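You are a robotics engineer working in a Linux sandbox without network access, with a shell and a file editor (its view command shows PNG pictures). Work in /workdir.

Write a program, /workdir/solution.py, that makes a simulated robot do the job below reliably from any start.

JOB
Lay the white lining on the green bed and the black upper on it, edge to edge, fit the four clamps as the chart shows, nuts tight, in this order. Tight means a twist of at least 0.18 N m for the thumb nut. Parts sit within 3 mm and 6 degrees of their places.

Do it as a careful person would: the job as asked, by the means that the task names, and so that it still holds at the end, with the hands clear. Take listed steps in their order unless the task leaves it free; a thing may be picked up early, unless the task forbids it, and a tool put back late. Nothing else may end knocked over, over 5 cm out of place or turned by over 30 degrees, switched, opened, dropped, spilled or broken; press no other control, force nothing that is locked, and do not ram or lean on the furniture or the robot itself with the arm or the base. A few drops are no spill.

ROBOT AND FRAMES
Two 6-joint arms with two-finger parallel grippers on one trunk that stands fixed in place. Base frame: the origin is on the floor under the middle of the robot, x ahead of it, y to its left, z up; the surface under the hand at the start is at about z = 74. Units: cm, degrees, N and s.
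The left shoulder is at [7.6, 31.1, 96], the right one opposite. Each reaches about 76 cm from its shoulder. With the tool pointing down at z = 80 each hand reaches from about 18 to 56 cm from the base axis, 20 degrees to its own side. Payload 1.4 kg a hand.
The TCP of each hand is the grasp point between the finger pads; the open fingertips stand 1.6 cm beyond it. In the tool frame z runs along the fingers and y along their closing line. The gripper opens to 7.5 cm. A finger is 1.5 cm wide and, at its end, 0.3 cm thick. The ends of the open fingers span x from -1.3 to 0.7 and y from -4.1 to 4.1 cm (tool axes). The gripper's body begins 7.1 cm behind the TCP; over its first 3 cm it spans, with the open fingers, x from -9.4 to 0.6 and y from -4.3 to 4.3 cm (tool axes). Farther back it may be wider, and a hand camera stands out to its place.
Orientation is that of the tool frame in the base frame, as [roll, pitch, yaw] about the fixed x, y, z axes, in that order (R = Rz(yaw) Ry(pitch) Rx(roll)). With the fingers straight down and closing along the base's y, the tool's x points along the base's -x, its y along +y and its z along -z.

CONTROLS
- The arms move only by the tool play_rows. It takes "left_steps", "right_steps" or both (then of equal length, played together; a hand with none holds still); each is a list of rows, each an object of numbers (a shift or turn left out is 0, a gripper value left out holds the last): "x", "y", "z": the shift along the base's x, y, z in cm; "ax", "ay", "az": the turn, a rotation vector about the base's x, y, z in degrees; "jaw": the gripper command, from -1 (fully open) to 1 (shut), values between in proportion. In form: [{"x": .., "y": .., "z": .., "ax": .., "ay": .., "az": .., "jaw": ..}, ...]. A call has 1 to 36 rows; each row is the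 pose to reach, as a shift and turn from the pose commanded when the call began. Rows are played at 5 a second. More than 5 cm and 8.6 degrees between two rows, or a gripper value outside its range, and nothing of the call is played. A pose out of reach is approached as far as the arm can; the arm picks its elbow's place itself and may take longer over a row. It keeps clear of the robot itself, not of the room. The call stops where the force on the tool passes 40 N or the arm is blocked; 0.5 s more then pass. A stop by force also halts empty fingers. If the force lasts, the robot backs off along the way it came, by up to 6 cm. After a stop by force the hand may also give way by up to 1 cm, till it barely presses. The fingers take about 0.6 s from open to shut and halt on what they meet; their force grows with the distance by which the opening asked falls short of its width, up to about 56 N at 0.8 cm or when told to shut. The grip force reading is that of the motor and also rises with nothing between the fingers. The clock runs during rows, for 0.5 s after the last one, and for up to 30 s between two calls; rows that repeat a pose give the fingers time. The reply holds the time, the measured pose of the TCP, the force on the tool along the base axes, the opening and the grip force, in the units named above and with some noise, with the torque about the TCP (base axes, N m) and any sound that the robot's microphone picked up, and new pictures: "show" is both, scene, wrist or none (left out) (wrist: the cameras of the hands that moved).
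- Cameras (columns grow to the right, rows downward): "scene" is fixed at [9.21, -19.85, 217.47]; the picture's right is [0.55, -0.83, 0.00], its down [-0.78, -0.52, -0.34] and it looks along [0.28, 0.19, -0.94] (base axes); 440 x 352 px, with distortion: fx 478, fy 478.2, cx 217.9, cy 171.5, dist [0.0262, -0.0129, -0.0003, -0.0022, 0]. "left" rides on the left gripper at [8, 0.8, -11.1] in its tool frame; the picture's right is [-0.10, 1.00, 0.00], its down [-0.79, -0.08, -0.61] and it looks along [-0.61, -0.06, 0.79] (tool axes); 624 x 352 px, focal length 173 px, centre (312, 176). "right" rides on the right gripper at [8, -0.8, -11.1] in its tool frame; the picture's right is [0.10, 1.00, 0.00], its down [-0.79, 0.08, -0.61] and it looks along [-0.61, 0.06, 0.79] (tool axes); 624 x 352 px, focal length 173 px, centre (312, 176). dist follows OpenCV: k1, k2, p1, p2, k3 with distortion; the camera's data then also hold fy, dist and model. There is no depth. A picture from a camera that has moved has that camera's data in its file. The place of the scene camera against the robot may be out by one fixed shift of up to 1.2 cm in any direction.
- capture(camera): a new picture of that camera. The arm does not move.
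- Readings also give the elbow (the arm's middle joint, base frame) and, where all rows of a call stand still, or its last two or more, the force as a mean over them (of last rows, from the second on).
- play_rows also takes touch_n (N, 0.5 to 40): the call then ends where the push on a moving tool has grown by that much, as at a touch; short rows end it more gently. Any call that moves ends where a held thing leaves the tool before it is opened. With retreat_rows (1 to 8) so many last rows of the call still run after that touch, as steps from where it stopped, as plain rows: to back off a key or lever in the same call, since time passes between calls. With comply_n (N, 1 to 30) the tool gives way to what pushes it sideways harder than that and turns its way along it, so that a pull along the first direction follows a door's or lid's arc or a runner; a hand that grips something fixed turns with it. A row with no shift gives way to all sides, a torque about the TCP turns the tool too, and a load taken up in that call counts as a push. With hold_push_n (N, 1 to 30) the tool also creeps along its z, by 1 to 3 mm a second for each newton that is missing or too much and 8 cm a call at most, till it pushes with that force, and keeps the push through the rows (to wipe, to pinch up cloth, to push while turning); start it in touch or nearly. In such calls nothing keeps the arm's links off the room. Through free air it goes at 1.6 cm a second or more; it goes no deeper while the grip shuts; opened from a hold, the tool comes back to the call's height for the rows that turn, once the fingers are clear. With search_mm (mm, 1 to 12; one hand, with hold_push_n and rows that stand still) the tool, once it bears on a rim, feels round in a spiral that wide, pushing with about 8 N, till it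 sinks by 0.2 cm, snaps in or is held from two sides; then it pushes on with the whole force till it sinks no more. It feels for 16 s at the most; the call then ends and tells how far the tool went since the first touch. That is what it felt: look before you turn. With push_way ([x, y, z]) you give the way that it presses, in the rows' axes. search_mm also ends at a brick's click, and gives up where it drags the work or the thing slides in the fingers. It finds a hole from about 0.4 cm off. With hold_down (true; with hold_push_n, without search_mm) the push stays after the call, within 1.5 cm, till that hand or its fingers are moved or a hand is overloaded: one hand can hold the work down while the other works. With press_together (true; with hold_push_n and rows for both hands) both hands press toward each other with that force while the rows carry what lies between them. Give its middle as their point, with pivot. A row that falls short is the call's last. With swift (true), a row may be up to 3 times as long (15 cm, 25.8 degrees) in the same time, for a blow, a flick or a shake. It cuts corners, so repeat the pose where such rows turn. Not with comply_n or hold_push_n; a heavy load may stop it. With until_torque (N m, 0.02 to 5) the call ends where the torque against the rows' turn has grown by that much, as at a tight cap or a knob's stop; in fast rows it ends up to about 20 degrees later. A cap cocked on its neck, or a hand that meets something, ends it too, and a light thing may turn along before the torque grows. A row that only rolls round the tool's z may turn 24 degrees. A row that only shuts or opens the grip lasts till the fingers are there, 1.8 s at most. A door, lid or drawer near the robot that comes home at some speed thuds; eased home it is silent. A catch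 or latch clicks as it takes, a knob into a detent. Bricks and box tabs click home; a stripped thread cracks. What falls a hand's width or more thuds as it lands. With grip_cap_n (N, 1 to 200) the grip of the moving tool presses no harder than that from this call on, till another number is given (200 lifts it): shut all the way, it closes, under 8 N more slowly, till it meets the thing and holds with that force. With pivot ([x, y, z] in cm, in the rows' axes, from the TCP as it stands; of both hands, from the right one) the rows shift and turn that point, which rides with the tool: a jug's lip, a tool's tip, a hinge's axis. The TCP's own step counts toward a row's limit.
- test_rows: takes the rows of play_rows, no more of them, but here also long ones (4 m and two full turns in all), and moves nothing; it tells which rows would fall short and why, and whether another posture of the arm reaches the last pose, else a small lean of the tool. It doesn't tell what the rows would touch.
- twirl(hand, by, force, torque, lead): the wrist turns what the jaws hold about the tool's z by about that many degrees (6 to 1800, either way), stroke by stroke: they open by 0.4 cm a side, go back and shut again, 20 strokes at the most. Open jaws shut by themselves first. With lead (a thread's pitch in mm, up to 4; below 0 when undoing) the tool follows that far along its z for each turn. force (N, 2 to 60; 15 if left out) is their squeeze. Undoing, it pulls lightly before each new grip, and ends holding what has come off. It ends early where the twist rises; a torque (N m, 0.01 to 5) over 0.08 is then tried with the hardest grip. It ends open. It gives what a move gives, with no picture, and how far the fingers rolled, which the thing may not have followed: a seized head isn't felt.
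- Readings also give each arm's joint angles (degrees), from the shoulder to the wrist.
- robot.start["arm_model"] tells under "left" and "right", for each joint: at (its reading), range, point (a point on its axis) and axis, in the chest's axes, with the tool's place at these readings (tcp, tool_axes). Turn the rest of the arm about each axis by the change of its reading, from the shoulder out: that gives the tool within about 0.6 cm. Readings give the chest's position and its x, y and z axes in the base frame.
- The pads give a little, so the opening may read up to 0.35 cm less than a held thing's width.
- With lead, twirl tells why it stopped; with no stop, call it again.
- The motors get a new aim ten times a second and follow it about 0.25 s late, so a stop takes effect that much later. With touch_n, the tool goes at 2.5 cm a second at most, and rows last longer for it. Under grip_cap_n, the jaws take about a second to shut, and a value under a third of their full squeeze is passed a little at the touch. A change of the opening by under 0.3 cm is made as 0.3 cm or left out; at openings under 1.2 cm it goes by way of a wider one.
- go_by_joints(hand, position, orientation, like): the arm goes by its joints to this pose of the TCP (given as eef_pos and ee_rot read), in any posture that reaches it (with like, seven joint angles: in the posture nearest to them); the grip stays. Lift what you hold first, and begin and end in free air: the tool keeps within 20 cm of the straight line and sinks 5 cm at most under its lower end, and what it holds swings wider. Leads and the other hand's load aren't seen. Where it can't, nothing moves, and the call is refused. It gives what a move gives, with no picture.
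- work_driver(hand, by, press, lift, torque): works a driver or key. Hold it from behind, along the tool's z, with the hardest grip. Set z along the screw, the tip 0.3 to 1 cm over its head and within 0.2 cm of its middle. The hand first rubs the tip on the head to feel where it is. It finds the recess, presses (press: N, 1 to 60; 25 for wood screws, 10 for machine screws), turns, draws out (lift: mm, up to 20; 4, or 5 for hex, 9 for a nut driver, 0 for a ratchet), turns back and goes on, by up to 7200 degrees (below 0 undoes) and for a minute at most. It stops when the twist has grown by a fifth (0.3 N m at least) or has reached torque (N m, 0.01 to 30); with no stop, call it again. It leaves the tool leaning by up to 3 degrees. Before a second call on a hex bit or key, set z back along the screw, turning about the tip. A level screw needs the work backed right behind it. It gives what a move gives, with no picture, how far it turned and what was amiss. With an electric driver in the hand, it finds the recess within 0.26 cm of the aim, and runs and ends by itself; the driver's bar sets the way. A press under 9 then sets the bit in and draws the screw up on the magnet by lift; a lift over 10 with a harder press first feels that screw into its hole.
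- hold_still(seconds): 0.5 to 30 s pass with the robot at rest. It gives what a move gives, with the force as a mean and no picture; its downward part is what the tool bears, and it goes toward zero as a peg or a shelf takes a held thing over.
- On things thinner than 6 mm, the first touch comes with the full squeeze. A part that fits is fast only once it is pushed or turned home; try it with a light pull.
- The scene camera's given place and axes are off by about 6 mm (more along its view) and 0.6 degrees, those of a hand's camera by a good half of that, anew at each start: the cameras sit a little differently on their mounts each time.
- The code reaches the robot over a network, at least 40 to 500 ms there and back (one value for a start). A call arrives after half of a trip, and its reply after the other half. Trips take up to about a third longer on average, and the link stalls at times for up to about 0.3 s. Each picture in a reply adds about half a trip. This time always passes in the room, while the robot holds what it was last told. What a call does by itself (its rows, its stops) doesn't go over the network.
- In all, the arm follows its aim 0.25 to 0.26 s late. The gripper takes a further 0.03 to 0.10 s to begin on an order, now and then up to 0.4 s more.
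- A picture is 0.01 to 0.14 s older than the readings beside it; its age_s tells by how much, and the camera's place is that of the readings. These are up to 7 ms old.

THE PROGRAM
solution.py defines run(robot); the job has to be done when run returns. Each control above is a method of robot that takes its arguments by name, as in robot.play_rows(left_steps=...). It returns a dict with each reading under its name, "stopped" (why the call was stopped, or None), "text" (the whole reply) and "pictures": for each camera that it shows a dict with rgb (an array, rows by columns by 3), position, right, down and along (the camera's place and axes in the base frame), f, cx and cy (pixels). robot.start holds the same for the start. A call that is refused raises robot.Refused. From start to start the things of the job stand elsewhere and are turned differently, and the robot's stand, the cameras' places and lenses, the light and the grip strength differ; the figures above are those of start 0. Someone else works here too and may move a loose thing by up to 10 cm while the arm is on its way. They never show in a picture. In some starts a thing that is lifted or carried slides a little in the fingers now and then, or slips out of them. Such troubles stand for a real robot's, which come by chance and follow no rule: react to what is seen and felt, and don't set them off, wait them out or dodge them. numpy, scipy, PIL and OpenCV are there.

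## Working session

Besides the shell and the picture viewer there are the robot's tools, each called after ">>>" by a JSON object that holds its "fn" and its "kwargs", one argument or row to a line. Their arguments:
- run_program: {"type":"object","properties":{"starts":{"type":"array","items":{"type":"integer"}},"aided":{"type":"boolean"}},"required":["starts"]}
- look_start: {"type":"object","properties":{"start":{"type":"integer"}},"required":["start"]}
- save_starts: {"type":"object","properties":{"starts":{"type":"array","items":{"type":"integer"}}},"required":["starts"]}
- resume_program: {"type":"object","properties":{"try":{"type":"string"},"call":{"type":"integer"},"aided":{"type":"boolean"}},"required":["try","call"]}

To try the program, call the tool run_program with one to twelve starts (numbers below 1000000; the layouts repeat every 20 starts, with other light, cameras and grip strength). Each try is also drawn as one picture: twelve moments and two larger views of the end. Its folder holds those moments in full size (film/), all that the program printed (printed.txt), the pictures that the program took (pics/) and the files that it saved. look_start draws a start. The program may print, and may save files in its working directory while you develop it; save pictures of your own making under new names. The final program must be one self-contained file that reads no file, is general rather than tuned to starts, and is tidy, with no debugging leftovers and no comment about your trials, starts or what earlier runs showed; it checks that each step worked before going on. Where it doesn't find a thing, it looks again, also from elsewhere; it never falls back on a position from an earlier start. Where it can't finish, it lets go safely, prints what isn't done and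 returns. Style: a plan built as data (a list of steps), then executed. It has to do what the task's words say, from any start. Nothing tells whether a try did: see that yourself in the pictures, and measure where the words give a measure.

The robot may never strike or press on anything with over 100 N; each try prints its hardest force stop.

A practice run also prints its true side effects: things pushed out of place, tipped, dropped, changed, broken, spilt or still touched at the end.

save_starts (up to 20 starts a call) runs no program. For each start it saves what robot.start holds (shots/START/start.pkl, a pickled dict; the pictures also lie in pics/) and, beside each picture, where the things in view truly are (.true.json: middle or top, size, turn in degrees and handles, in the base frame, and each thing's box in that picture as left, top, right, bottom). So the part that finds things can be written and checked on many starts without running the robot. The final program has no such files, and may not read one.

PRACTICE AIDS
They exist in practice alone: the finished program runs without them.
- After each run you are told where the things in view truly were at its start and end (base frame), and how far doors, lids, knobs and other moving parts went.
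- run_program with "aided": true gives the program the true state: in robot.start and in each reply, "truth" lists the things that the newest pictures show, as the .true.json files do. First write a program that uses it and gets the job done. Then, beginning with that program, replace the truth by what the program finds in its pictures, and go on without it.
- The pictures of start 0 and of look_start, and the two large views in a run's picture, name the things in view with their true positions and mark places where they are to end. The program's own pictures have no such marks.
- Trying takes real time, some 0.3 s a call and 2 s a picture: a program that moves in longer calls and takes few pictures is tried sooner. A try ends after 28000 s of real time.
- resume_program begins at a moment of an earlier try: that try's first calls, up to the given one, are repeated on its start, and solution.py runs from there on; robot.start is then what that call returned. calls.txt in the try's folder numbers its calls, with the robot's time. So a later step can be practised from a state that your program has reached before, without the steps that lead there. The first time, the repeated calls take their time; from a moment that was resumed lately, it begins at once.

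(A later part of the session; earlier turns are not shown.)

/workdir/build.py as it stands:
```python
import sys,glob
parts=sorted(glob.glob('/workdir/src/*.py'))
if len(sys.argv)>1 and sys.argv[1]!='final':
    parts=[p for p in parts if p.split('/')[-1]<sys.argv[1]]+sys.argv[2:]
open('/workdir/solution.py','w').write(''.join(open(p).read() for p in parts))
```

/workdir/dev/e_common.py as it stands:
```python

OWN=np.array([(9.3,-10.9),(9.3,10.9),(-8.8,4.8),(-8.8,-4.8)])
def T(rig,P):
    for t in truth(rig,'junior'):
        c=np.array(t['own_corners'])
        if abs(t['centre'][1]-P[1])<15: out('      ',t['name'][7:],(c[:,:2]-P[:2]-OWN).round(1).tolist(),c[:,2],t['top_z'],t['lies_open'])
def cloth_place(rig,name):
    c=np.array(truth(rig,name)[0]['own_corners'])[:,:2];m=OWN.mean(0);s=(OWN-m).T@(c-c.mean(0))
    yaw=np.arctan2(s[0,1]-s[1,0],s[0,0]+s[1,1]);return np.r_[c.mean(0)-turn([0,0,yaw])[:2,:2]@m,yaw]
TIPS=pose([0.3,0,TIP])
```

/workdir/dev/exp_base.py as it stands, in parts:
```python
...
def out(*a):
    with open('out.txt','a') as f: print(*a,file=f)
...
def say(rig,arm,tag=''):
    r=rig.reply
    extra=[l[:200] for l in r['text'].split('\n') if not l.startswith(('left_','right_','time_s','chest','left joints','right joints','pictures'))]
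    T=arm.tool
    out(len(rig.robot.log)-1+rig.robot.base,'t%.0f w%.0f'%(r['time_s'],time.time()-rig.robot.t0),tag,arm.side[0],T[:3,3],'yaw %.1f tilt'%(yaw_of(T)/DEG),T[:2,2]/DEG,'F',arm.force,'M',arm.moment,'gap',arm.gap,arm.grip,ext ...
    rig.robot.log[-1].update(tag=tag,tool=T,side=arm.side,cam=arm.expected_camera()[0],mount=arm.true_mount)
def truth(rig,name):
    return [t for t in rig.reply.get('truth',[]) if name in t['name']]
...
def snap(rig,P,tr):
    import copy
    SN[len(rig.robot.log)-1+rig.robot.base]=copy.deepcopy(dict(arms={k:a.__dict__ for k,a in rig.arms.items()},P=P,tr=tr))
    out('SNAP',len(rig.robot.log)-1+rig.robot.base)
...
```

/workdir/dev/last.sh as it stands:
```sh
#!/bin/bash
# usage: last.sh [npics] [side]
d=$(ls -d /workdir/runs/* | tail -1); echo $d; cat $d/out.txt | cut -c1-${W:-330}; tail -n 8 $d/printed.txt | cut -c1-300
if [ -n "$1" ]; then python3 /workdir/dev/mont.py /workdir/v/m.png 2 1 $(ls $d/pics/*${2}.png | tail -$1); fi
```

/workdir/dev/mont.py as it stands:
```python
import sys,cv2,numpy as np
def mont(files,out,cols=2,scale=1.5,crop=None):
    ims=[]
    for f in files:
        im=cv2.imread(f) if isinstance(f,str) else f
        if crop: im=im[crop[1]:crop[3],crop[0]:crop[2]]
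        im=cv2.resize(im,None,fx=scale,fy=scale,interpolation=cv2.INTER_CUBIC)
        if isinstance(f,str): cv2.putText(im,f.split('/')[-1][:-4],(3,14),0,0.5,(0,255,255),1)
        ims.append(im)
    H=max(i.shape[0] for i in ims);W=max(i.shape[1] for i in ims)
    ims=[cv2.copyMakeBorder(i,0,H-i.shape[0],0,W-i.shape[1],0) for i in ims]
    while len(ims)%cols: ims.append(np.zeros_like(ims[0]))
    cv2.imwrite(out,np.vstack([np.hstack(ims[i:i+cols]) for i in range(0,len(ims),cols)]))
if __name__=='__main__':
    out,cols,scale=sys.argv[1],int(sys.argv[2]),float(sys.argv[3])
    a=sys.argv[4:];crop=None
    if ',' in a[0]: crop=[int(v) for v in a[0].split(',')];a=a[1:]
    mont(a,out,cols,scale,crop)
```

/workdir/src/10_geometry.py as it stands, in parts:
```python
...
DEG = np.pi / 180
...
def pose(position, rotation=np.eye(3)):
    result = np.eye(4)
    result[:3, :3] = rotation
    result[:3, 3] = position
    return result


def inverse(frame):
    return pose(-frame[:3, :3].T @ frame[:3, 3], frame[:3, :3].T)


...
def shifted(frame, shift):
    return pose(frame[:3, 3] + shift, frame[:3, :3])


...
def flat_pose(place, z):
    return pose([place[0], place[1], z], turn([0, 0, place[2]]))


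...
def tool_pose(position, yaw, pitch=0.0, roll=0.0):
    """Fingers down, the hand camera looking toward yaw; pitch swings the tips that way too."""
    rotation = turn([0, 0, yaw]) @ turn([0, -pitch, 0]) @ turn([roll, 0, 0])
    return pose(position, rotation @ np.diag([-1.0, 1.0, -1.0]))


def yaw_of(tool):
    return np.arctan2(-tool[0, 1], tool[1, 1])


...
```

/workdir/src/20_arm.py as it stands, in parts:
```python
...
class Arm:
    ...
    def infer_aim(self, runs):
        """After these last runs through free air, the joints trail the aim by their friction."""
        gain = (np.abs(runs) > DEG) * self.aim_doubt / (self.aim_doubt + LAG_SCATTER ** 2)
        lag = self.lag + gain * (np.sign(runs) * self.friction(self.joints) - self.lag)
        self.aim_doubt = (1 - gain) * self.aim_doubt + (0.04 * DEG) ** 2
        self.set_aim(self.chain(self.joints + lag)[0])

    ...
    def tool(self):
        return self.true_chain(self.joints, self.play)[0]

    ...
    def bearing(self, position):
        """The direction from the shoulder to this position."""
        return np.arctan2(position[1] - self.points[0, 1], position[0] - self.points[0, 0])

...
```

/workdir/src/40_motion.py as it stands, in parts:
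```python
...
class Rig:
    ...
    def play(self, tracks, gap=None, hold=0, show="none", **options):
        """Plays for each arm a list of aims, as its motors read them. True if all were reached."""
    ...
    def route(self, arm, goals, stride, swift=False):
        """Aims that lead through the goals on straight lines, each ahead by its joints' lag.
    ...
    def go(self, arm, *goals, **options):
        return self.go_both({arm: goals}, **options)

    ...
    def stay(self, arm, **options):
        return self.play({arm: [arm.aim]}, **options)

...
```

```bash
cd /workdir; W=250 dev/last.sh
```

```text
/workdir/runs/021_start0
84 t201 w3 ease l [45.51 12.19 77.52] yaw -79.1 tilt [2.86 1.53] F [ 5.6 -2.  -4.6] M [ 0.01 -0.11 -0.04] gap 2.11 56.3 
85 t202 w6 open l [45.64 12.1  77.84] yaw -78.9 tilt [3.25 1.17] F [ 6.93 -3.26 -2.88] M [ 0.02 -0.1  -0.01] gap 3.53 0.3 
86 t203 w8 up l [45.09 12.31 82.55] yaw -79.0 tilt [3.35 1.1 ] F [ 6.1 -2.9 -3.4] M [-0.09 -0.04 -0.02] gap 3.53 0.0 
{'centre': [52.1, -35.3, 74.7], 'yaw': 144.0, 'tilt': 0, 'foot_top_z': [74.0, 75.4]}
89 t210 w18 down r [ 51.84 -35.23  75.74] yaw 0.0 tilt [-0.18 -0.06] F [2.1 0.4 2.3] M [-0.02  0.07 -0.02] gap 4.51 0.2 
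91 t212 w22 trim r [ 51.87 -35.15  75.77] yaw 0.1 tilt [-0.27 -0.05] F [10.6 -1.3  4.2] M [-0.02  0.02 -0.03] gap 4.51 0.0 
92 t213 w24 shut r [ 51.88 -35.48  75.75] yaw -0.0 tilt [-0.17 -0.15] F [0.83 0.08 3.68] M [-0.15 -0.02 -0.03] gap 2.4 56.2 
93 t214 w28 lifted r [ 52.15 -35.46  82.01] yaw -0.1 tilt [ 0.77 -0.3 ] F [ 9.8 -1.5 -2.1] M [ 0.03 -0.03  0.04] gap 2.4 56.2 
{'centre': [52.4, -35.3, 80.9], 'yaw': 144.0, 'tilt': 1, 'foot_top_z': [80.2, 81.6]}
[-0.22  0.17  1.82]
95 t219 w37 put r [27.9  -0.53 75.64] yaw 60.0 tilt [0.14 0.21] F [0.  1.1 2.3] M [-0.06  0.11 -0.04] gap 2.4 55.6 
{'centre': [28.1, -0.3, 74.7], 'yaw': -156.0, 'tilt': 0, 'foot_top_z': [74.0, 75.4]}
99 t228 w50 down l [27.78 -0.29 75.81] yaw -50.0 tilt [-0.63  0.48] F [ 0.8 -1.6  4.2] M [0.   0.11 0.02] gap 4.51 0.0 
101 t230 w52 trim l [27.82 -0.28 75.8 ] yaw -50.0 tilt [-0.49  0.46] F [-1.4  0.8  3.2] M [-0.1  -0.01 -0.02] gap 4.51 0.6 
102 t231 w53 shut l [27.85 -0.28 75.81] yaw -50.0 tilt [-0.41  0.53] F [-1.61  0.62  3.23] M [-0.05  0.09 -0.02] gap 2.4 56.2 
103 t232 w56 lifted l [27.7  -0.46 81.67] yaw -50.3 tilt [-0.54  0.54] F [ 2.  -1.4 -4.3] M [-0.08 -0.02 -0.04] gap 2.4 55.9 
{'centre': [28.1, -0.5, 80.5], 'yaw': -156.0, 'tilt': 0, 'foot_top_z': [79.8, 81.2]}
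[-0.31  0.28  1.86]
104 t237 w69 hover l [45.55 10.44 79.37] yaw 79.0 tilt [-0.57 -0.7 ] F [ 2.9 -1.4  1.3] M [ 0.01  0.14 -0.1 ] gap 2.4 55.9 
{'centre': [45.7, 11.1, 78.3], 'yaw': -27.0, 'tilt': 0, 'foot_top_z': [77.6, 79.0]} [45.31 10.77 77.51]
110 t242 w80 trim False l [45.66 10.28 79.21] yaw 79.0 tilt [-0.4  -1.64] F [-3.57  0.81  0.12] M [-0.1  -0.04  0.  ] gap 2.4 55.1 
{'centre': [45.8, 10.8, 78.1], 'yaw': -27.0, 'tilt': 1, 'foot_top_z': [77.4, 78.9]} [45.43 10.59 77.34]
SNAP 110
```

```bash
cd /workdir; cat > dev/e10.py <<'EOF'

def near(rig,n,p): return min(truth(rig,n),key=lambda t:np.linalg.norm(np.array(t['centre'][:2])-p[:2]))
def brief(t): return {k:v for k,v in t.items() if k not in('box','size','name')}
def experiment(robot,rig,L,R,P,tr):
    a=L;H=tr['H'];H[1,3]=0
    def N(): rig.stay(a,show='wrist');out('     ',brief(near(rig,'nut',a.tool[:3,3])),'held',(a.tool@H)[:3,3])
    rig.go(a,shifted(a.tool,[0,0,-1.0]),stride=0.3,pressing=True,hold=2);say(rig,a,'lower');N()
    C=a.tool@H;b=a.bearing(C[:3,3]);y0=yaw_of(a.tool);c=C[:3,3].copy()
    def at(yaw,z): return flat_pose([c[0],c[1],yaw],z)@inverse(H)
    def arc(y0,y1,z):
        n=int(np.ceil(abs(y1-y0)/(20*DEG)));return [at(y0+(y1-y0)*(k+1)/n,z) for k in range(n)]
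    z=c[2]
    for k in range(3):
        for q in range(2):
            y1=b-105*DEG*q
            rig.go(a,*arc(y0,y1,z-(0.8 if k==0 else 0)),swift=True,pressing=True);say(rig,a,'turn %s'%(a.tool@H)[:3,3]);y0=y1
        N()
        if k==0: rig.go(a,at(y0,z),pressing=True);say(rig,a,'ease %s'%(a.tool@H)[:3,3])
        rig.stay(a,gap=4);say(rig,a,'open %s'%(a.tool@H)[:3,3])
        for q in range(4):
            y1=b+(-105+52.5*(q+1))*DEG
            rig.go(a,*arc(y0,y1,z),swift=True);say(rig,a,'back %s'%(a.tool@H)[:3,3]);y0=y1
        rig.stay(a,gap=1.9);say(rig,a,'shut %s'%(a.tool@H)[:3,3]);N();snap(rig,P,tr)
EOF
python3 build.py 50 dev/exp_base.py dev/e_common.py dev/e10.py; echo "021_start0 110" > dev/resume.txt
```

```text
(no output)
```

>>> {"fn": "resume_program", "kwargs": {
  "try": "021_start0",
  "call": 110,
  "aided": true
}}

```text
start 0: the program ran to its end; ended at 286 s after 33 calls; force stops 0; side effects: pallet nut3 is still touched; picture: runs/022_start0/film.png
truly, at the start (base frame, cm): junior lining middle [40.2, 31.0, 74.1], its own corners [[48.5, 20.1, 74.1], [48.5, 41.9, 74.1], [30.4, 35.8, 74.1], [30.4, 26.2, 74.1]], 100% lying open; junior upper middle [40.2, -32.0, 74.2], its own corners [[48.5, -42.9, 74.2], [48.5, -21.1, 74.2], [30.4, -27.2, 74.2], [30.4, -36.8, 74.2]], 100% lying open; finger clamp middle [55.5, 37.9, 74.8], turned -83.0 degrees; finger clamp middle [68.3, 33.4, 74.8], turned -142.0 degrees; finger clamp middle [62.4, 7.2, 74.8], turned 144.0 degrees; finger clamp middle [54.7, 21.6, 74.8], turned -54.0 degrees; thumb nut middle [55.5, -23.7, 74.7], turned -59.0 degrees; thumb nut middle [59.7, -44.7, 74.7], turned -146.0 degrees; thumb nut middle [64.9, -9.4, 74.7], turned -104.0 degrees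; thumb nut middle [52.1, -35.3, 74.7], turned 144.0 degrees
truly, at the end (base frame, cm): junior lining middle [43.4, -0.9, 75.2], its own corners [[51.6, -11.9, 75.2], [51.4, 10.3, 75.2], [33.6, 3.5, 75.2], [33.8, -5.5, 75.2]], 100% lying open; junior upper middle [43.6, -1.0, 75.5], its own corners [[51.8, -11.9, 75.5], [51.9, 10.0, 75.5], [34.0, 3.6, 75.6], [33.8, -5.6, 75.7]], 100% lying open; finger clamp middle [45.8, 11.0, 75.6], turned 102.0 degrees; finger clamp middle [68.3, 33.4, 74.8], turned -142.0 degrees; finger clamp middle [62.4, 7.2, 74.8], turned 144.0 degrees; finger clamp middle [54.7, 21.6, 74.8], turned -54.0 degrees; thumb nut middle [55.5, -23.7, 74.7], turned -59.0 degrees; thumb nut middle [59.7, -44.7, 74.7], turned -146.0 degrees; thumb nut middle [64.9, -9.4, 74.7], turned -104.0 degrees; thumb nut middle [45.8, 10.9, 77.5], turned 59.0 degrees; left insole middle [39.4, -53.6, 75.2], turned -90.0 degrees; insole rest middle [39.3, -53.7, 74.5], turned -90.0 degrees; chart middle [78.1, 4.1, 87.3], turned -90.0 degrees; side pad middle [54.5, -53.5, 74.4], turned -90.0 degrees; left midsole middle [39.4, -63.4, 74.7], turned -90.0 degrees; ball pad middle [54.5, -59.0, 74.4], turned -90.0 degrees
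```

```bash
cd /workdir; W=200 dev/last.sh
```

```text
/workdir/runs/022_start0
111 t244 w4 lower l [45.64 10.33 78.71] yaw 78.9 tilt [-0.34 -1.47] F [2.47 0.21 5.99] M [0.26 0.04 0.  ] gap 2.4 56.2 
      {'centre': [45.8, 10.9, 77.7], 'yaw': -27.0, 'tilt': 0, 'foot_top_z': [77.0, 78.4]} held [45.69 10.59 76.84]
113 t246 w10 turn [45.52 11.04 76.8 ] l [45.28 11.15 78.67] yaw -26.1 tilt [-1.32  0.79] F [-6.5  4.9  3.8] M [-0.2  -0.04  0.05] gap 2.4 55.8 
114 t248 w15 turn [46.09 11.08 76.84] l [46.25 11.27 78.72] yaw -130.6 tilt [1.35 1.56] F [ 9.7 -5.  -0.2] M [0.05 0.28 0.08] gap 2.4 56.3 
      {'centre': [45.8, 10.9, 77.6], 'yaw': 123.0, 'tilt': 0, 'foot_top_z': [76.9, 78.3]} held [46.07 11.09 76.82]
116 t250 w20 ease [45.97 11.08 76.83] l [46.14 11.26 78.7 ] yaw -131.4 tilt [1.11 1.66] F [ 6.8 -2.3 -3.3] M [-0.05  0.04  0.1 ] gap 2.4 56.5 
117 t251 w22 open [45.59 10.95 76.7 ] l [45.78 11.14 78.57] yaw -131.6 tilt [0.42 1.5 ] F [ 5.73 -2.16 -1.93] M [ 0.   -0.11  0.02] gap 3.98 0.0 
118 t253 w24 back [45.47 10.44 76.68] l [45.43 10.71 78.55] yaw -79.1 tilt [-0.63  1.  ] F [-0.7  0.5  2. ] M [ 0.01 -0.05 -0.02] gap 3.98 0.1 
119 t254 w26 back [45.51 10.44 76.71] l [45.27 10.57 78.57] yaw -26.4 tilt [-1.15  0.31] F [-4.5  2.1  1.1] M [ 0.03 -0.06  0.01] gap 3.98 0.0 
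120 t255 w28 back [45.63 10.46 76.96] l [45.37 10.34 78.83] yaw 25.8 tilt [-0.88 -0.49] F [10.7 -4.2 -3. ] M [ 0.07  0.02 -0.05] gap 3.98 0.0 
121 t257 w30 back [45.61 10.63 76.8 ] l [45.56 10.34 78.67] yaw 78.4 tilt [-0.11 -0.44] F [ 0.2  0.2 -1.5] M [-0.04  0.03  0.  ] gap 3.98 0.1 
122 t258 w32 shut [45.73 10.59 76.84] l [45.66 10.3  78.71] yaw 78.4 tilt [ 0.19 -0.49] F [ 6.43 -3.   -0.33] M [ 0.13  0.07 -0.02] gap 2.47 33.2 
      {'centre': [45.8, 10.9, 77.6], 'yaw': 122.0, 'tilt': 0, 'foot_top_z': [76.9, 78.3]} held [45.72 10.59 76.85]
SNAP 123
124 t261 w39 turn [45.46 11.11 76.84] l [45.23 11.21 78.71] yaw -26.1 tilt [-1.7   1.15] F [-4.4  3.6  1.2] M [-0.13 -0.11  0.09] gap 2.45 32.8 
125 t263 w44 turn [46.1  11.14 76.83] l [46.27 11.32 78.7 ] yaw -130.9 tilt [1.12 1.5 ] F [ 8.4 -3.6  1.4] M [0.06 0.12 0.08] gap 2.45 32.4 
      {'centre': [45.8, 10.9, 77.6], 'yaw': -90.0, 'tilt': 0, 'foot_top_z': [76.9, 78.3]} held [46.08 11.15 76.81]
127 t265 w48 open [45.92 11.17 76.8 ] l [46.09 11.35 78.67] yaw -131.2 tilt [0.9 1.7] F [ 6.7  -3.23 -2.3 ] M [ 0.01 -0.07 -0.03] gap 3.96 0.0 
128 t266 w50 back [45.51 10.58 76.7 ] l [45.47 10.85 78.56] yaw -78.9 tilt [-0.63  0.99] F [-13.3   6.8   1.1] M [-0.1  -0.11 -0.07] gap 3.96 0.1 
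129 t268 w52 back [45.59 10.53 76.79] l [45.34 10.65 78.66] yaw -26.4 tilt [-0.86  0.38] F [-6.1  2.7  0.6] M [ 0.03 -0.03 -0.03] gap 3.96 0.1 
130 t269 w54 back [45.68 10.46 76.96] l [45.42 10.33 78.83] yaw 25.9 tilt [-0.54 -0.24] F [ 7.1 -3.6 -1.7] M [ 0.04  0.04 -0.06] gap 3.96 0.2 
131 t270 w56 back [45.62 10.55 76.82] l [45.57 10.26 78.69] yaw 78.3 tilt [-0.26 -0.65] F [ 7.1 -3.  -1.5] M [ 0.07  0.01 -0.09] gap 3.96 0.0 
132 t272 w59 shut [45.71 10.51 76.83] l [45.65 10.22 78.7 ] yaw 78.4 tilt [-0.16 -0.68] F [ 6.15 -2.47 -0.25] M [ 0.05  0.13 -0.07] gap 2.5 33.7 
      {'centre': [45.8, 10.9, 77.6], 'yaw': -90.0, 'tilt': 0, 'foot_top_z': [76.9, 78.3]} held [45.71 10.52 76.83]
SNAP 133
134 t275 w66 turn [45.32 11.14 76.79] l [45.1  11.24 78.67] yaw -26.2 tilt [-1.84  1.08] F [-15.3   7.9   0.6] M [-0.07 -0.19  0.04] gap 2.5 33.8 
135 t277 w71 turn [46.16 11.23 76.8 ] l [46.33 11.41 78.67] yaw -131.1 tilt [0.97 1.5 ] F [ 6.9 -2.5 -0.3] M [0.08 0.12 0.05] gap 2.47 33.1 
      {'centre': [45.8, 10.9, 77.5], 'yaw': 59.0, 'tilt': 0, 'foot_top_z': [76.8, 78.2]} held [46.15 11.23 76.8 ]
137 t278 w75 open [46.15 11.24 76.8 ] l [46.32 11.42 78.67] yaw -131.1 tilt [1.04 1.57] F [ 4.73 -1.82 -1.86] M [ 0.04 -0.06  0.  ] gap 3.98 0.0 
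138 t280 w77 back [45.59 10.59 76.79] l [45.54 10.87 78.66] yaw -79.2 tilt [-0.52  0.92] F [-7.1  3.6  0.4] M [ 0.   -0.07 -0.03] gap 3.98 0.0 
139 t281 w79 back [45.59 10.53 76.77] l [45.34 10.65 78.64] yaw -26.3 tilt [-0.96  0.43] F [-9.6  4.3  1. ] M [-0.03 -0.1  -0.01] gap 3.98 0.1 
140 t283 w81 back [45.68 10.46 76.99] l [45.42 10.33 78.86] yaw 25.9 tilt [-0.64 -0.28] F [ 3.2 -0.7 -0.9] M [ 0.06  0.   -0.02] gap 3.98 0.0 
141 t284 w84 back [45.63 10.56 76.8 ] l [45.59 10.26 78.67] yaw 78.4 tilt [-0.63 -0.47] F [ 6.4 -2.8 -1.3] M [ 0.03 -0.01 -0.01] gap 3.98 0.0 
142 t286 w87 shut [45.7  10.55 76.8 ] l [45.65 10.25 78.67] yaw 78.5 tilt [-0.3  -0.44] F [ 6.76 -2.91 -0.07] M [0.14 0.21 0.  ] gap 2.5 34.3 
      {'centre': [45.8, 10.9, 77.5], 'yaw': 59.0, 'tilt': 0, 'foot_top_z': [76.8, 78.2]} held [45.7  10.55 76.8 ]
SNAP 143
```

```bash
cd /workdir; cat > dev/e10.py <<'EOF'

def near(rig,n,p): return min(truth(rig,n),key=lambda t:np.linalg.norm(np.array(t['centre'][:2])-p[:2]))
def brief(t): return {k:v for k,v in t.items() if k not in('box','size','name')}
def experiment(robot,rig,L,R,P,tr):
    a=L;H=tr['H'];H[1,3]=0
    def N(): rig.stay(a,show='wrist');out('     ',brief(near(rig,'nut',a.tool[:3,3])),'held',(a.tool@H)[:3,3])
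    c=np.array([45.72,10.8,76.82]);b=a.bearing(c);y0=yaw_of(a.tool)
    def at(yaw,z): return flat_pose([c[0],c[1],yaw],z)@inverse(H)
    def arc(y0,y1,z):
        n=int(np.ceil(abs(y1-y0)/(21*DEG)));return [at(y0+(y1-y0)*(k+1)/n,z) for k in range(n)]
    z=c[2]
    def stroke(y0,y1,z,gap,hold,**o):
        aims,runs=rig.route(a,arc(y0,y1,z),3.5,True);ok=rig.play({a:[a.aim]+aims},gap=gap,hold=hold,swift=True,**o)
        if gap>3: a.infer_aim(runs)
    rig.stay(a,gap=4)
    for k in range(10):
        y1=b-105*DEG;stroke(y0,y1,z,2.2,2);say(rig,a,'turn %s lag %.1f'%((a.tool@H)[:3,3],a.lag[5]/DEG));y0=y1
        if k>=5: N();snap(rig,P,tr)
        if a.moment[2]>0.2: break
        z-=0.058
        y1=b+105*DEG;stroke(y0,y1,z,4,0);say(rig,a,'back %s'%(a.tool@H)[:3,3]);y0=y1
    y1=b+20*DEG;stroke(y0,y1,z,4,0);y0=y1;N();snap(rig,P,tr)
    rig.stay(a,gap=0,hold=2);say(rig,a,'shut lag %.1f'%(a.lag[5]/DEG))
    for k in range(8):
        y0-=2*DEG;rig.go(a,at(y0,z),pressing=True,hold=3);say(rig,a,'tight lag %.1f'%(a.lag[5]/DEG))
        if a.moment[2]>0.5: break
    N()
EOF
python3 build.py 50 dev/exp_base.py dev/e_common.py dev/e10.py; echo "022_start0 143" > dev/resume.txt
```

```text
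(no output)
```

>>> {"fn": "resume_program", "kwargs": {
  "try": "022_start0",
  "call": 143,
  "aided": true
}}

```text
start 0: the program ran to its end; ended at 372 s after 38 calls; force stops 1, the hardest at 40 N; side effects: pallet nut3 is still touched; picture: runs/023_start0/film.png
truly, at the start (base frame, cm): junior lining middle [40.2, 31.0, 74.1], its own corners [[48.5, 20.1, 74.1], [48.5, 41.9, 74.1], [30.4, 35.8, 74.1], [30.4, 26.2, 74.1]], 100% lying open; junior upper middle [40.2, -32.0, 74.2], its own corners [[48.5, -42.9, 74.2], [48.5, -21.1, 74.2], [30.4, -27.2, 74.2], [30.4, -36.8, 74.2]], 100% lying open; finger clamp middle [55.5, 37.9, 74.8], turned -83.0 degrees; finger clamp middle [68.3, 33.4, 74.8], turned -142.0 degrees; finger clamp middle [62.4, 7.2, 74.8], turned 144.0 degrees; finger clamp middle [54.7, 21.6, 74.8], turned -54.0 degrees; thumb nut middle [55.5, -23.7, 74.7], turned -59.0 degrees; thumb nut middle [59.7, -44.7, 74.7], turned -146.0 degrees; thumb nut middle [64.9, -9.4, 74.7], turned -104.0 degrees; thumb nut middle [52.1, -35.3, 74.7], turned 144.0 degrees
truly, at the end (base frame, cm): junior lining middle [43.4, -0.9, 75.2], its own corners [[51.6, -11.9, 75.2], [51.4, 10.3, 75.2], [33.6, 3.5, 75.2], [33.8, -5.5, 75.2]], 100% lying open; junior upper middle [43.6, -1.0, 75.5], its own corners [[51.8, -11.9, 75.5], [51.9, 10.0, 75.5], [34.0, 3.6, 75.6], [33.8, -5.6, 75.7]], 100% lying open; finger clamp middle [45.7, 11.0, 75.6], turned 102.0 degrees; finger clamp middle [68.3, 33.4, 74.8], turned -142.0 degrees; finger clamp middle [62.4, 7.2, 74.8], turned 144.0 degrees; finger clamp middle [54.7, 21.6, 74.8], turned -54.0 degrees; thumb nut middle [55.5, -23.7, 74.7], turned -59.0 degrees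; thumb nut middle [59.7, -44.7, 74.7], turned -146.0 degrees; thumb nut middle [64.9, -9.4, 74.7], turned -104.0 degrees; thumb nut middle [45.8, 10.9, 77.1], turned -48.0 degrees; left insole middle [39.4, -53.6, 75.2], turned -90.0 degrees; insole rest middle [39.3, -53.7, 74.5], turned -90.0 degrees; side pad middle [54.5, -53.5, 74.4], turned -90.0 degrees; chart middle [78.1, 4.1, 87.3], turned -90.0 degrees; left midsole middle [39.4, -63.4, 74.7], turned -90.0 degrees; ball pad middle [54.5, -59.0, 74.4], turned -90.0 degrees
```

```bash
cd /workdir; W=230 dev/last.sh
```

```text
/workdir/runs/023_start0
145 t291 w7 turn [46.15 11.23 76.82] lag 0.1 l [46.33 11.42 78.69] yaw -131.2 tilt [0.89 1.11] F [ 9.02 -4.7  -0.08] M [0.1  0.09 0.13] gap 2.52 21.2 
146 t294 w11 back [45.67 10.67 76.81] l [45.62 10.39 78.68] yaw 78.8 tilt [-0.34 -0.64] F [ 9.3 -3.6 -2.4] M [ 0.08  0.09 -0.07] gap 4.03 0.0 
147 t297 w17 turn [46.06 11.12 76.74] lag -0.3 l [46.24 11.32 78.61] yaw -130.8 tilt [0.67 1.15] F [ 7.45 -3.59 -0.14] M [-0.2  -0.2  -0.01] gap 2.52 21.5 
148 t300 w21 back [45.68 10.75 76.72] l [45.63 10.47 78.59] yaw 78.5 tilt [-0.36 -0.63] F [11.3 -5.1 -3.2] M [ 0.09  0.12 -0.12] gap 4.01 0.0 
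149 t304 w28 turn [46.02 11.03 76.71] lag -0.2 l [46.19 11.24 78.58] yaw -131.0 tilt [0.88 0.93] F [ 8.93 -4.22 -0.42] M [-0.04  0.13  0.02] gap 2.45 15.5 
150 t307 w33 back [45.65 10.7  76.64] l [45.59 10.42 78.51] yaw 78.5 tilt [-0.14 -0.58] F [ 7.2 -2.7 -2.3] M [ 0.    0.06 -0.08] gap 4.03 0.0 
151 t310 w40 turn [46.05 11.07 76.61] lag -0.5 l [46.24 11.28 78.48] yaw -130.6 tilt [0.5  0.94] F [ 8.17 -4.17  0.16] M [-0.1  -0.02  0.06] gap 2.47 15.2 
152 t313 w45 back [45.78 10.88 76.61] l [45.72 10.59 78.47] yaw 79.0 tilt [ 0.04 -0.73] F [10.7 -4.1 -2.8] M [ 0.1   0.11 -0.09] gap 3.96 0.0 
153 t316 w53 turn [45.94 10.93 76.52] lag -0.2 l [46.12 11.15 78.39] yaw -131.0 tilt [0.56 0.56] F [ 8.89 -4.35 -0.17] M [0.05 0.16 0.07] gap 2.5 18.9 
154 t319 w56 back [45.69 10.8  76.51] l [45.64 10.51 78.37] yaw 78.9 tilt [-0.18 -0.37] F [11.1 -4.4 -3. ] M [ 0.    0.15 -0.08] gap 4.01 0.0 
155 t323 w62 turn [45.96 11.   76.48] lag 0.0 l [46.15 11.21 78.35] yaw -131.2 tilt [0.41 0.7 ] F [ 7.61 -4.01 -0.16] M [-0.11 -0.11  0.05] gap 2.52 21.5 
      {'centre': [45.8, 10.9, 77.2], 'yaw': -117.0, 'tilt': 0, 'foot_top_z': [76.5, 77.9]} held [45.96 11.   76.48]
SNAP 156
157 t327 w68 back [45.7  10.89 76.47] l [45.65 10.6  78.33] yaw 78.8 tilt [-0.21 -0.47] F [11.7 -4.2 -3.4] M [ 0.05  0.18 -0.06] gap 4.03 0.1 
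158 t330 w73 turn [45.9  10.93 76.38] lag -0.1 l [46.09 11.14 78.25] yaw -131.1 tilt [0.42 0.7 ] F [ 6.73 -2.92 -0.19] M [-0.08 -0.11  0.04] gap 2.52 21.9 
      {'centre': [45.8, 10.9, 77.1], 'yaw': 34.0, 'tilt': 0, 'foot_top_z': [76.4, 77.8]} held [45.9  10.93 76.38]
SNAP 159
160 t334 w83 back [45.7  10.73 76.36] l [45.65 10.45 78.23] yaw 78.8 tilt [-0.15 -0.69] F [ 6.  -2.7 -0.9] M [ 0.08  0.06 -0.05] gap 4.03 0.0 
161 t337 w91 turn [44.71 11.47 77.05] lag 0.0 l [44.48 11.7  78.91] yaw -34.0 tilt [-0.72 -1.71] F [-6.9  3.6  1.4] M [0.14 0.04 0.03] gap 2.11 0.1 ['stops so far: 1, the hardest at 40 N', 'stopped in row 10 (left hand): the force
      {'centre': [45.8, 10.9, 77.1], 'yaw': -47.0, 'tilt': 0, 'foot_top_z': [76.4, 77.8]} held [44.77 11.52 77.09]
SNAP 162
163 t341 w108 back [48.82 12.39 76.04] l [48.57 11.99 77.87] yaw 77.4 tilt [5.44 2.67] F [11.5  1.5 -1.8] M [-0.14 -0.12 -0.19] gap 4.01 0.1 ['stops so far: 1, the hardest at 40 N']
164 t344 w122 turn [46.81  7.97 76.85] lag 1.4 l [46.76  8.39 78.7 ] yaw -134.9 tilt [ 8.25 -6.06] F [ 8.93 -6.31 -3.44] M [-0.02 -0.07  0.01] gap 2.16 0.1 ['stops so far: 1, the hardest at 40 N']
      {'centre': [45.8, 10.9, 77.1], 'yaw': -47.0, 'tilt': 0, 'foot_top_z': [76.4, 77.8]} held [46.8   7.97 76.85]
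SNAP 165
166 t348 w134 back [49.31 10.59 76.83] l [49.01 10.28 78.67] yaw 79.7 tilt [7.63 0.27] F [10.4  1.1 -1.6] M [-0.14 -0.17 -0.16] gap 3.91 0.0 ['stops so far: 1, the hardest at 40 N']
167 t352 w146 turn [43.9   9.62 76.13] lag 0.5 l [43.87 10.05 77.96] yaw -134.0 tilt [ 7.72 -6.17] F [ 3.07 -3.23 -1.24] M [-0.03 -0.14  0.06] gap 2.21 0.6 ['stops so far: 1, the hardest at 40 N']
      {'centre': [45.8, 10.9, 77.1], 'yaw': -47.0, 'tilt': 0, 'foot_top_z': [76.4, 77.8]} held [43.89  9.63 76.12]
SNAP 168
169 t356 w162 back [44.13  9.35 76.29] l [44.12  9.08 78.16] yaw 76.2 tilt [-2.   -1.06] F [10.3 -4.9  0.4] M [ 0.09 -0.15 -0.12] gap 4.03 1.0 ['stops so far: 1, the hardest at 40 N']
      {'centre': [45.8, 10.9, 77.1], 'yaw': -47.0, 'tilt': 0, 'foot_top_z': [76.4, 77.8]} held [44.64 10.88 76.28]
SNAP 171
172 t360 w180 shut lag -1.8 l [43.99 10.96 78.03] yaw -6.9 tilt [4.29 5.53] F [-1.6   1.71  4.32] M [-0.14 -0.13  0.1 ] gap 2.38 56.1 ['stops so far: 1, the hardest at 40 N']
173 t362 w184 tight lag -2.1 l [43.96 10.95 78.1 ] yaw -8.2 tilt [1.99 2.59] F [-5.85  4.64  4.6 ] M [ 0.2  -0.3   0.11] gap 2.38 55.7 ['stops so far: 1, the hardest at 40 N']
174 t363 w187 tight lag -3.2 l [43.97 10.95 78.11] yaw -8.9 tilt [1.6  2.67] F [-2.34  3.    4.86] M [ 0.19 -0.28  0.35] gap 2.38 55.3 ['stops so far: 1, the hardest at 40 N']
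175 t364 w190 tight lag -3.9 l [43.94 10.97 78.11] yaw -10.1 tilt [1.48 2.49] F [-4.48  4.56  4.87] M [ 0.01 -0.25  0.43] gap 2.38 55.5 ['stops so far: 1, the hardest at 40 N']
176 t366 w194 tight lag -3.6 l [43.95 11.04 78.1 ] yaw -12.1 tilt [1.31 2.14] F [-4.28  3.86  4.99] M [ 0.12 -0.24  0.4 ] gap 2.35 55.8 ['stops so far: 1, the hardest at 40 N']
177 t367 w197 tight lag -3.8 l [43.92 11.09 78.1 ] yaw -13.9 tilt [1.15 2.3 ] F [-4.86  4.82  4.92] M [ 0.04 -0.26  0.43] gap 2.35 55.9 ['stops so far: 1, the hardest at 40 N']
178 t368 w200 tight lag -3.8 l [43.9  11.11 78.14] yaw -15.9 tilt [1.01 2.16] F [-6.55  5.65  4.76] M [ 0.01 -0.2   0.42] gap 2.35 56.0 ['stops so far: 1, the hardest at 40 N']
179 t370 w203 tight lag -2.4 l [43.88 11.21 78.13] yaw -19.3 tilt [1.04 2.2 ] F [-0.86  4.02  5.24] M [-0.05 -0.15  0.19] gap 2.3 55.8 ['stops so far: 1, the hardest at 40 N']
180 t371 w206 tight lag -0.4 l [43.82 11.42 78.17] yaw -23.3 tilt [0.79 2.37] F [1.39 2.83 6.41] M [-0.13 -0.22 -0.11] gap 2.14 55.9 ['stops so far: 1, the hardest at 40 N']
      {'centre': [45.8, 10.9, 77.1], 'yaw': -48.0, 'tilt': 0, 'foot_top_z': [76.4, 77.8]} held [44.12 11.38 76.31]
```

```bash
cd /workdir; python3 - <<'EOF'
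import pickle
L=pickle.load(open('runs/023_start0/log.pkl','rb'))
print([l for l in L[161-143]['r']['text'].split('\n') if not l.startswith('right')])
print(L[161-143]['r'].keys())
EOF
cat > dev/e10.py <<'EOF'

def near(rig,n,p): return min(truth(rig,n),key=lambda t:np.linalg.norm(np.array(t['centre'][:2])-p[:2]))
def brief(t): return {k:v for k,v in t.items() if k not in('box','size','name')}
def experiment(robot,rig,L,R,P,tr):
    a=L;H=tr['H'];H[1,3]=0
    def N(): rig.stay(a,show='wrist');out('     ',brief(near(rig,'nut',a.tool[:3,3])),'held',(a.tool@H)[:3,3])
    c=np.array([45.72,10.8,76.82]);b=a.bearing(c);y0=yaw_of(a.tool)
    def at(yaw,z): return flat_pose([c[0],c[1],yaw],z)@inverse(H)
    def arc(y0,y1,z,st=21):
        n=int(np.ceil(abs(y1-y0)/(st*DEG)));return [at(y0+(y1-y0)*(k+1)/n,z) for k in range(n)]
    z=76.5
    def stroke(y0,y1,z,gap,hold,st=21,**o):
        aims,runs=rig.route(a,arc(y0,y1,z,st),3.5,True);ok=rig.play({a:[a.aim]+aims},gap=gap,hold=hold,swift=True,**o)
        if gap>3: a.infer_aim(runs)
    y1=b+105*DEG;stroke(y0,y1,z,4,0);say(rig,a,'back %s'%(a.tool@H)[:3,3]);y0=y1;snap(rig,P,tr)
    y1=y0-60*DEG;stroke(y0,y1,z,2.33,2);say(rig,a,'turn %s lag %.1f'%((a.tool@H)[:3,3],a.lag[5]/DEG));y0=y1;N()
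    for k in range(18):
        y0-=3*DEG;rig.go(a,at(y0,z),pressing=True,hold=2);say(rig,a,'tight lag %.1f'%(a.lag[5]/DEG))
        if k%4==3:N()
        if a.moment[2]>0.9: break
    N()
EOF
python3 build.py 50 dev/exp_base.py dev/e_common.py dev/e10.py; echo "023_start0 159" > dev/resume.txt
```

```text
['time_s: 336.6', 'left_eef_pos: [44.43, 11.68, 78.79]', 'left_ee_rot: [-175.7, 0.2, 143.8]', 'left_contact_force: [-6.9, 3.6, 1.4]', 'left_moment: [0.14, 0.04, 0.03]', 'left_finger_gap: 2.11', 'left_grip_force: 0.1', 'left_joint angles: [25.0, 54.3, 0.0, 69.3, 57.0, 85.8, -11.2]', 'left_elbow: [27.3, 20.09, 111.39]', "left joints allow a turn about the tool's z of: [100.0, -130.0]", 'chest position: [0.01, -0.0, 96.01]', 'chest axes: [[1.0, 0.0, 0.0], [0.0, 1.0, 0.0], [0.0, 0.0, 1.0]]', 'stops so far: 1, the hardest at 40 N', 'stopped in row 10 (left hand): the force on the tool passed its limit at 40 N (the readings are from after the stop); the commanded pose is now the measured one']
dict_keys(['stopped', 'text', 'time_s', 'left_eef_pos', 'left_ee_rot', 'left_contact_force', 'left_moment', 'left_finger_gap', 'left_grip_force', 'left_joint angles', 'left_elbow', 'right_eef_pos', 'right_ee_rot', 'right_contact_force', 'right_moment', 'right_finger_gap', 'right_grip_force', 'right_joint angles', 'right_elbow', "left joints allow a turn about the tool's z of", 'chest position', 'chest axes', 'stops so far', 'stopped in row 10 (left hand)', 'truth', 'pictures'])
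```

>>> {"fn": "resume_program", "kwargs": {
  "try": "023_start0",
  "call": 159,
  "aided": true
}}

```text
start 0: the program ran to its end; ended at 363 s after 26 calls; force stops 0; side effects: pallet is still touched; pallet nut3 is still touched; picture: runs/024_start0/film.png
truly, at the start (base frame, cm): junior lining middle [40.2, 31.0, 74.1], its own corners [[48.5, 20.1, 74.1], [48.5, 41.9, 74.1], [30.4, 35.8, 74.1], [30.4, 26.2, 74.1]], 100% lying open; junior upper middle [40.2, -32.0, 74.2], its own corners [[48.5, -42.9, 74.2], [48.5, -21.1, 74.2], [30.4, -27.2, 74.2], [30.4, -36.8, 74.2]], 100% lying open; finger clamp middle [55.5, 37.9, 74.8], turned -83.0 degrees; finger clamp middle [68.3, 33.4, 74.8], turned -142.0 degrees; finger clamp middle [62.4, 7.2, 74.8], turned 144.0 degrees; finger clamp middle [54.7, 21.6, 74.8], turned -54.0 degrees; thumb nut middle [55.5, -23.7, 74.7], turned -59.0 degrees; thumb nut middle [59.7, -44.7, 74.7], turned -146.0 degrees; thumb nut middle [64.9, -9.4, 74.7], turned -104.0 degrees; thumb nut middle [52.1, -35.3, 74.7], turned 144.0 degrees
truly, at the end (base frame, cm): junior lining middle [43.4, -0.9, 75.2], its own corners [[51.6, -11.9, 75.2], [51.4, 10.3, 75.2], [33.6, 3.5, 75.2], [33.8, -5.5, 75.2]], 100% lying open; junior upper middle [43.6, -1.0, 75.5], its own corners [[51.8, -11.9, 75.5], [51.9, 10.0, 75.5], [34.0, 3.6, 75.6], [33.8, -5.6, 75.7]], 100% lying open; finger clamp middle [45.8, 11.0, 75.6], turned 102.0 degrees; finger clamp middle [68.3, 33.4, 74.8], turned -142.0 degrees; finger clamp middle [62.4, 7.2, 74.8], turned 144.0 degrees; finger clamp middle [54.7, 21.6, 74.8], turned -54.0 degrees; thumb nut middle [55.5, -23.7, 74.7], turned -59.0 degrees; thumb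 nut middle [59.7, -44.7, 74.7], turned -146.0 degrees; thumb nut middle [64.9, -9.4, 74.7], turned -104.0 degrees; thumb nut middle [45.8, 10.9, 77.1], turned -35.0 degrees; left insole middle [39.4, -53.6, 75.2], turned -90.0 degrees; insole rest middle [39.3, -53.7, 74.5], turned -90.0 degrees; chart middle [78.1, 4.1, 87.3], turned -90.0 degrees; side pad middle [54.5, -53.5, 74.4], turned -90.0 degrees; left midsole middle [39.4, -63.4, 74.7], turned -90.0 degrees; ball pad middle [54.5, -59.0, 74.4], turned -90.0 degrees
```

```bash
cd /workdir; W=230 dev/last.sh
```

```text
/workdir/runs/024_start0
160 t334 w4 back [45.7  10.74 76.52] l [45.64 10.45 78.38] yaw 78.7 tilt [-0.11 -0.49] F [ 9.6 -3.7 -3.6] M [-0.03  0.06 -0.1 ] gap 4.03 0.1 
SNAP 160
161 t336 w8 turn [45.69 10.93 76.41] lag -0.4 l [45.42 10.84 78.28] yaw 19.1 tilt [-0.74 -0.42] F [-6.05  1.94  1.15] M [0.02 0.08 0.02] gap 2.47 8.0 
      {'centre': [45.8, 10.9, 77.1], 'yaw': -17.0, 'tilt': 0, 'foot_top_z': [76.4, 77.8]} held [45.69 10.94 76.4 ]
163 t338 w14 tight lag -0.6 l [45.37 10.87 78.26] yaw 16.3 tilt [-0.86 -0.21] F [-9.1   4.87  1.11] M [-0.14 -0.11  0.1 ] gap 2.47 6.5 
164 t340 w17 tight lag -0.8 l [45.39 10.89 78.26] yaw 13.6 tilt [-0.99 -0.24] F [-7.62  3.67  1.51] M [-0.1  -0.11  0.13] gap 2.47 7.0 
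165 t341 w20 tight lag -0.9 l [45.36 10.89 78.25] yaw 10.5 tilt [-0.95  0.06] F [-6.31  3.76  0.73] M [-0.21 -0.05  0.11] gap 2.47 7.3 
166 t342 w24 tight lag -0.8 l [45.36 10.9  78.25] yaw 7.5 tilt [-1.14  0.02] F [-6.95  3.87  1.12] M [-0.03 -0.05  0.17] gap 2.47 7.3 
      {'centre': [45.8, 10.9, 77.1], 'yaw': -27.0, 'tilt': 0, 'foot_top_z': [76.4, 77.8]} held [45.64 10.94 76.39]
168 t344 w29 tight lag -1.1 l [45.42 10.89 78.3 ] yaw 4.8 tilt [-0.84 -0.01] F [-1.63  1.6   0.38] M [-0.04 -0.05  0.19] gap 2.47 7.1 
169 t345 w32 tight lag -0.8 l [45.39 10.93 78.23] yaw 1.5 tilt [-0.83 -0.1 ] F [-1.21  1.49  1.23] M [-0.03 -0.01  0.2 ] gap 2.47 9.0 
170 t346 w34 tight lag -0.9 l [45.32 10.94 78.23] yaw -1.5 tilt [-1.05  0.3 ] F [-2.2   1.64  0.93] M [0.02 0.06 0.19] gap 2.5 9.3 
171 t347 w37 tight lag -1.2 l [45.31 10.97 78.27] yaw -4.2 tilt [-0.89  0.25] F [-0.08  0.98  0.55] M [0.04 0.   0.21] gap 2.52 10.3 
      {'centre': [45.8, 10.9, 77.1], 'yaw': -32.0, 'tilt': 0, 'foot_top_z': [76.4, 77.8]} held [45.6  10.95 76.41]
173 t349 w42 tight lag -1.0 l [45.29 11.   78.26] yaw -7.3 tilt [-1.11  0.2 ] F [-8.7   4.52  1.35] M [ 0.05 -0.15  0.2 ] gap 2.52 10.6 
174 t351 w44 tight lag -1.1 l [45.25 11.06 78.24] yaw -10.3 tilt [-1.15  0.56] F [-7.4   4.25  1.01] M [-0.17 -0.1   0.23] gap 2.54 11.3 
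175 t352 w47 tight lag -0.9 l [45.23 11.07 78.25] yaw -13.4 tilt [-1.49  0.36] F [-8.23  4.8   1.3 ] M [-0.05 -0.06  0.17] gap 2.54 12.7 
176 t353 w50 tight lag -0.9 l [45.23 11.07 78.26] yaw -16.5 tilt [-1.28  0.73] F [ 1.81  0.44 -3.76] M [-0.15  0.11  0.23] gap 2.57 12.9 
      {'centre': [45.8, 10.9, 77.1], 'yaw': -35.0, 'tilt': 0, 'foot_top_z': [76.4, 77.8]} held [45.49 11.01 76.39]
178 t355 w55 tight lag -0.6 l [45.19 11.13 78.26] yaw -19.7 tilt [-1.47  0.54] F [-3.77  2.76 -3.07] M [-0.12 -0.04  0.17] gap 2.54 11.7 
179 t356 w57 tight lag -0.5 l [45.17 11.18 78.3 ] yaw -22.8 tilt [-1.42  0.72] F [ 5.76 -1.4  -2.87] M [-0.03  0.12  0.13] gap 2.54 11.6 
180 t357 w60 tight lag -0.6 l [45.21 11.2  78.29] yaw -25.7 tilt [-1.33  0.71] F [-4.36  3.71 -3.12] M [-0.1   0.04  0.15] gap 2.52 10.8 
181 t358 w62 tight lag -1.9 l [45.2  11.21 78.31] yaw -27.3 tilt [-1.36  0.79] F [ 0.65  1.65 -3.56] M [-0.18  0.09  0.39] gap 2.5 9.5 
      {'centre': [45.8, 10.9, 77.1], 'yaw': -35.0, 'tilt': 0, 'foot_top_z': [76.4, 77.8]} held [45.43 11.09 76.44]
183 t360 w68 tight lag -3.4 l [45.19 11.21 78.32] yaw -28.6 tilt [-1.45  0.55] F [ 4.72  0.   -3.14] M [-0.15  0.35  0.65] gap 2.47 8.4 
184 t362 w71 tight lag -5.3 l [45.21 11.27 78.31] yaw -29.4 tilt [-1.54  0.44] F [ 3.74 -1.34 -2.91] M [-0.03  0.25  0.97] gap 2.47 7.5 
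      {'centre': [45.8, 10.9, 77.1], 'yaw': -35.0, 'tilt': 0, 'foot_top_z': [76.4, 77.8]} held [45.43 11.13 76.44]
```

```bash
cd /workdir; ls runs/024_start0/pics runs/024_start0/film; python3 dev/mont.py v/m.png 2 3 230,110,400,240 $(ls runs/024_start0/pics/*left.png | tail -6 | sed -n '1p;3p;5p;6p')
```

```text
runs/024_start0/film:
00_286s.png
01_286s.png
02_304s.png
03_304s.png
04_323s.png
05_323s.png
06_341s.png
07_341s.png
08_359s.png
09_359s.png
10_363s.png
11_363s.png

runs/024_start0/pics:
208_left.json
208_left.png
211_left.json
211_left.png
217_left.json
217_left.png
222_left.json
222_left.png
227_left.json
227_left.png
232_left.json
232_left.png
236_left.json
236_left.png
```

View /workdir/v/m.png

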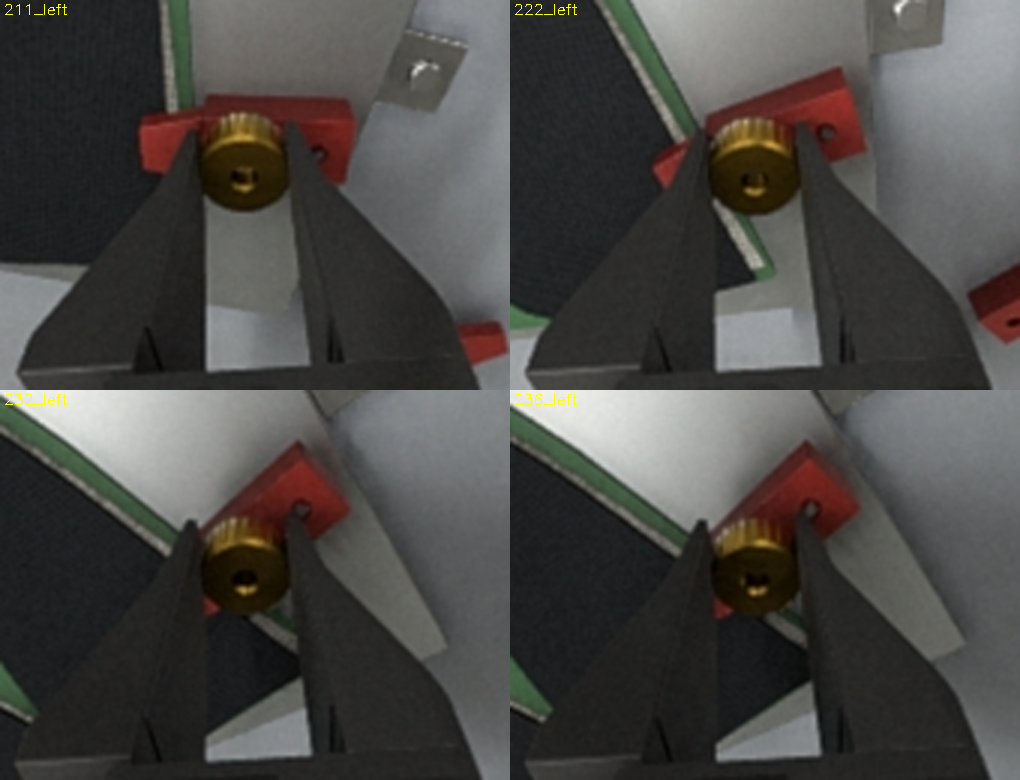

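```bash
cd /workdir
cat > dev/e10.py <<'EOF'

def near(rig,n,p): return min(truth(rig,n),key=lambda t:np.linalg.norm(np.array(t['centre'][:2])-p[:2]))
def brief(t): return {k:v for k,v in t.items() if k not in('box','size','name')}
def experiment(robot,rig,L,R,P,tr):
    a=L;H=pose([0,0,0],np.diag([-1.,1,-1]))
    def N(): rig.stay(a,show='wrist');out('     ',brief(near(rig,'nut',a.tool[:3,3])),'held',(a.tool@H)[:3,3])
    c=np.array([45.72,10.8,76.82]);b=a.bearing(c);y0=yaw_of(a.tool)
    def at(yaw,z): return tool_pose([c[0],c[1],z],yaw)
    def arc(y0,y1,z,st=21):
        n=int(np.ceil(abs(y1-y0)/(st*DEG)));return [at(y0+(y1-y0)*(k+1)/n,z) for k in range(n)]
    z=78.7
    def stroke(y0,y1,z,gap,hold,st=21,**o):
        aims,runs=rig.route(a,arc(y0,y1,z,st),3.5,True);ok=rig.play({a:[a.aim]+aims},gap=gap,hold=hold,swift=True,**o)
        if gap>3: a.infer_aim(runs)
    rig.go(a,at(y0,z));say(rig,a,'up')
    y1=b-105*DEG;stroke(y0,y1,z,2.25,2,until_torque=0.2);say(rig,a,'turn lag %.1f'%(a.lag[5]/DEG));y0=yaw_of(a.tool);N();snap(rig,P,tr)
    y1=-45*DEG;stroke(y0,y1,z,4,0);say(rig,a,'back');y0=y1;N()
    rig.stay(a,gap=2.15,hold=1);say(rig,a,'shut')
    for k in range(6):
        y0-=8*DEG;rig.go(a,at(y0,z),pressing=True,hold=2);say(rig,a,'tight lag %.1f'%(a.lag[5]/DEG));N()
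    rig.stay(a,gap=4,hold=1);rig.go(a,at(y0,z+4));N()
EOF
python3 build.py 50 dev/exp_base.py dev/e_common.py dev/e10.py; echo "024_start0 160" > dev/resume.txt
```

```text
(no output)
```

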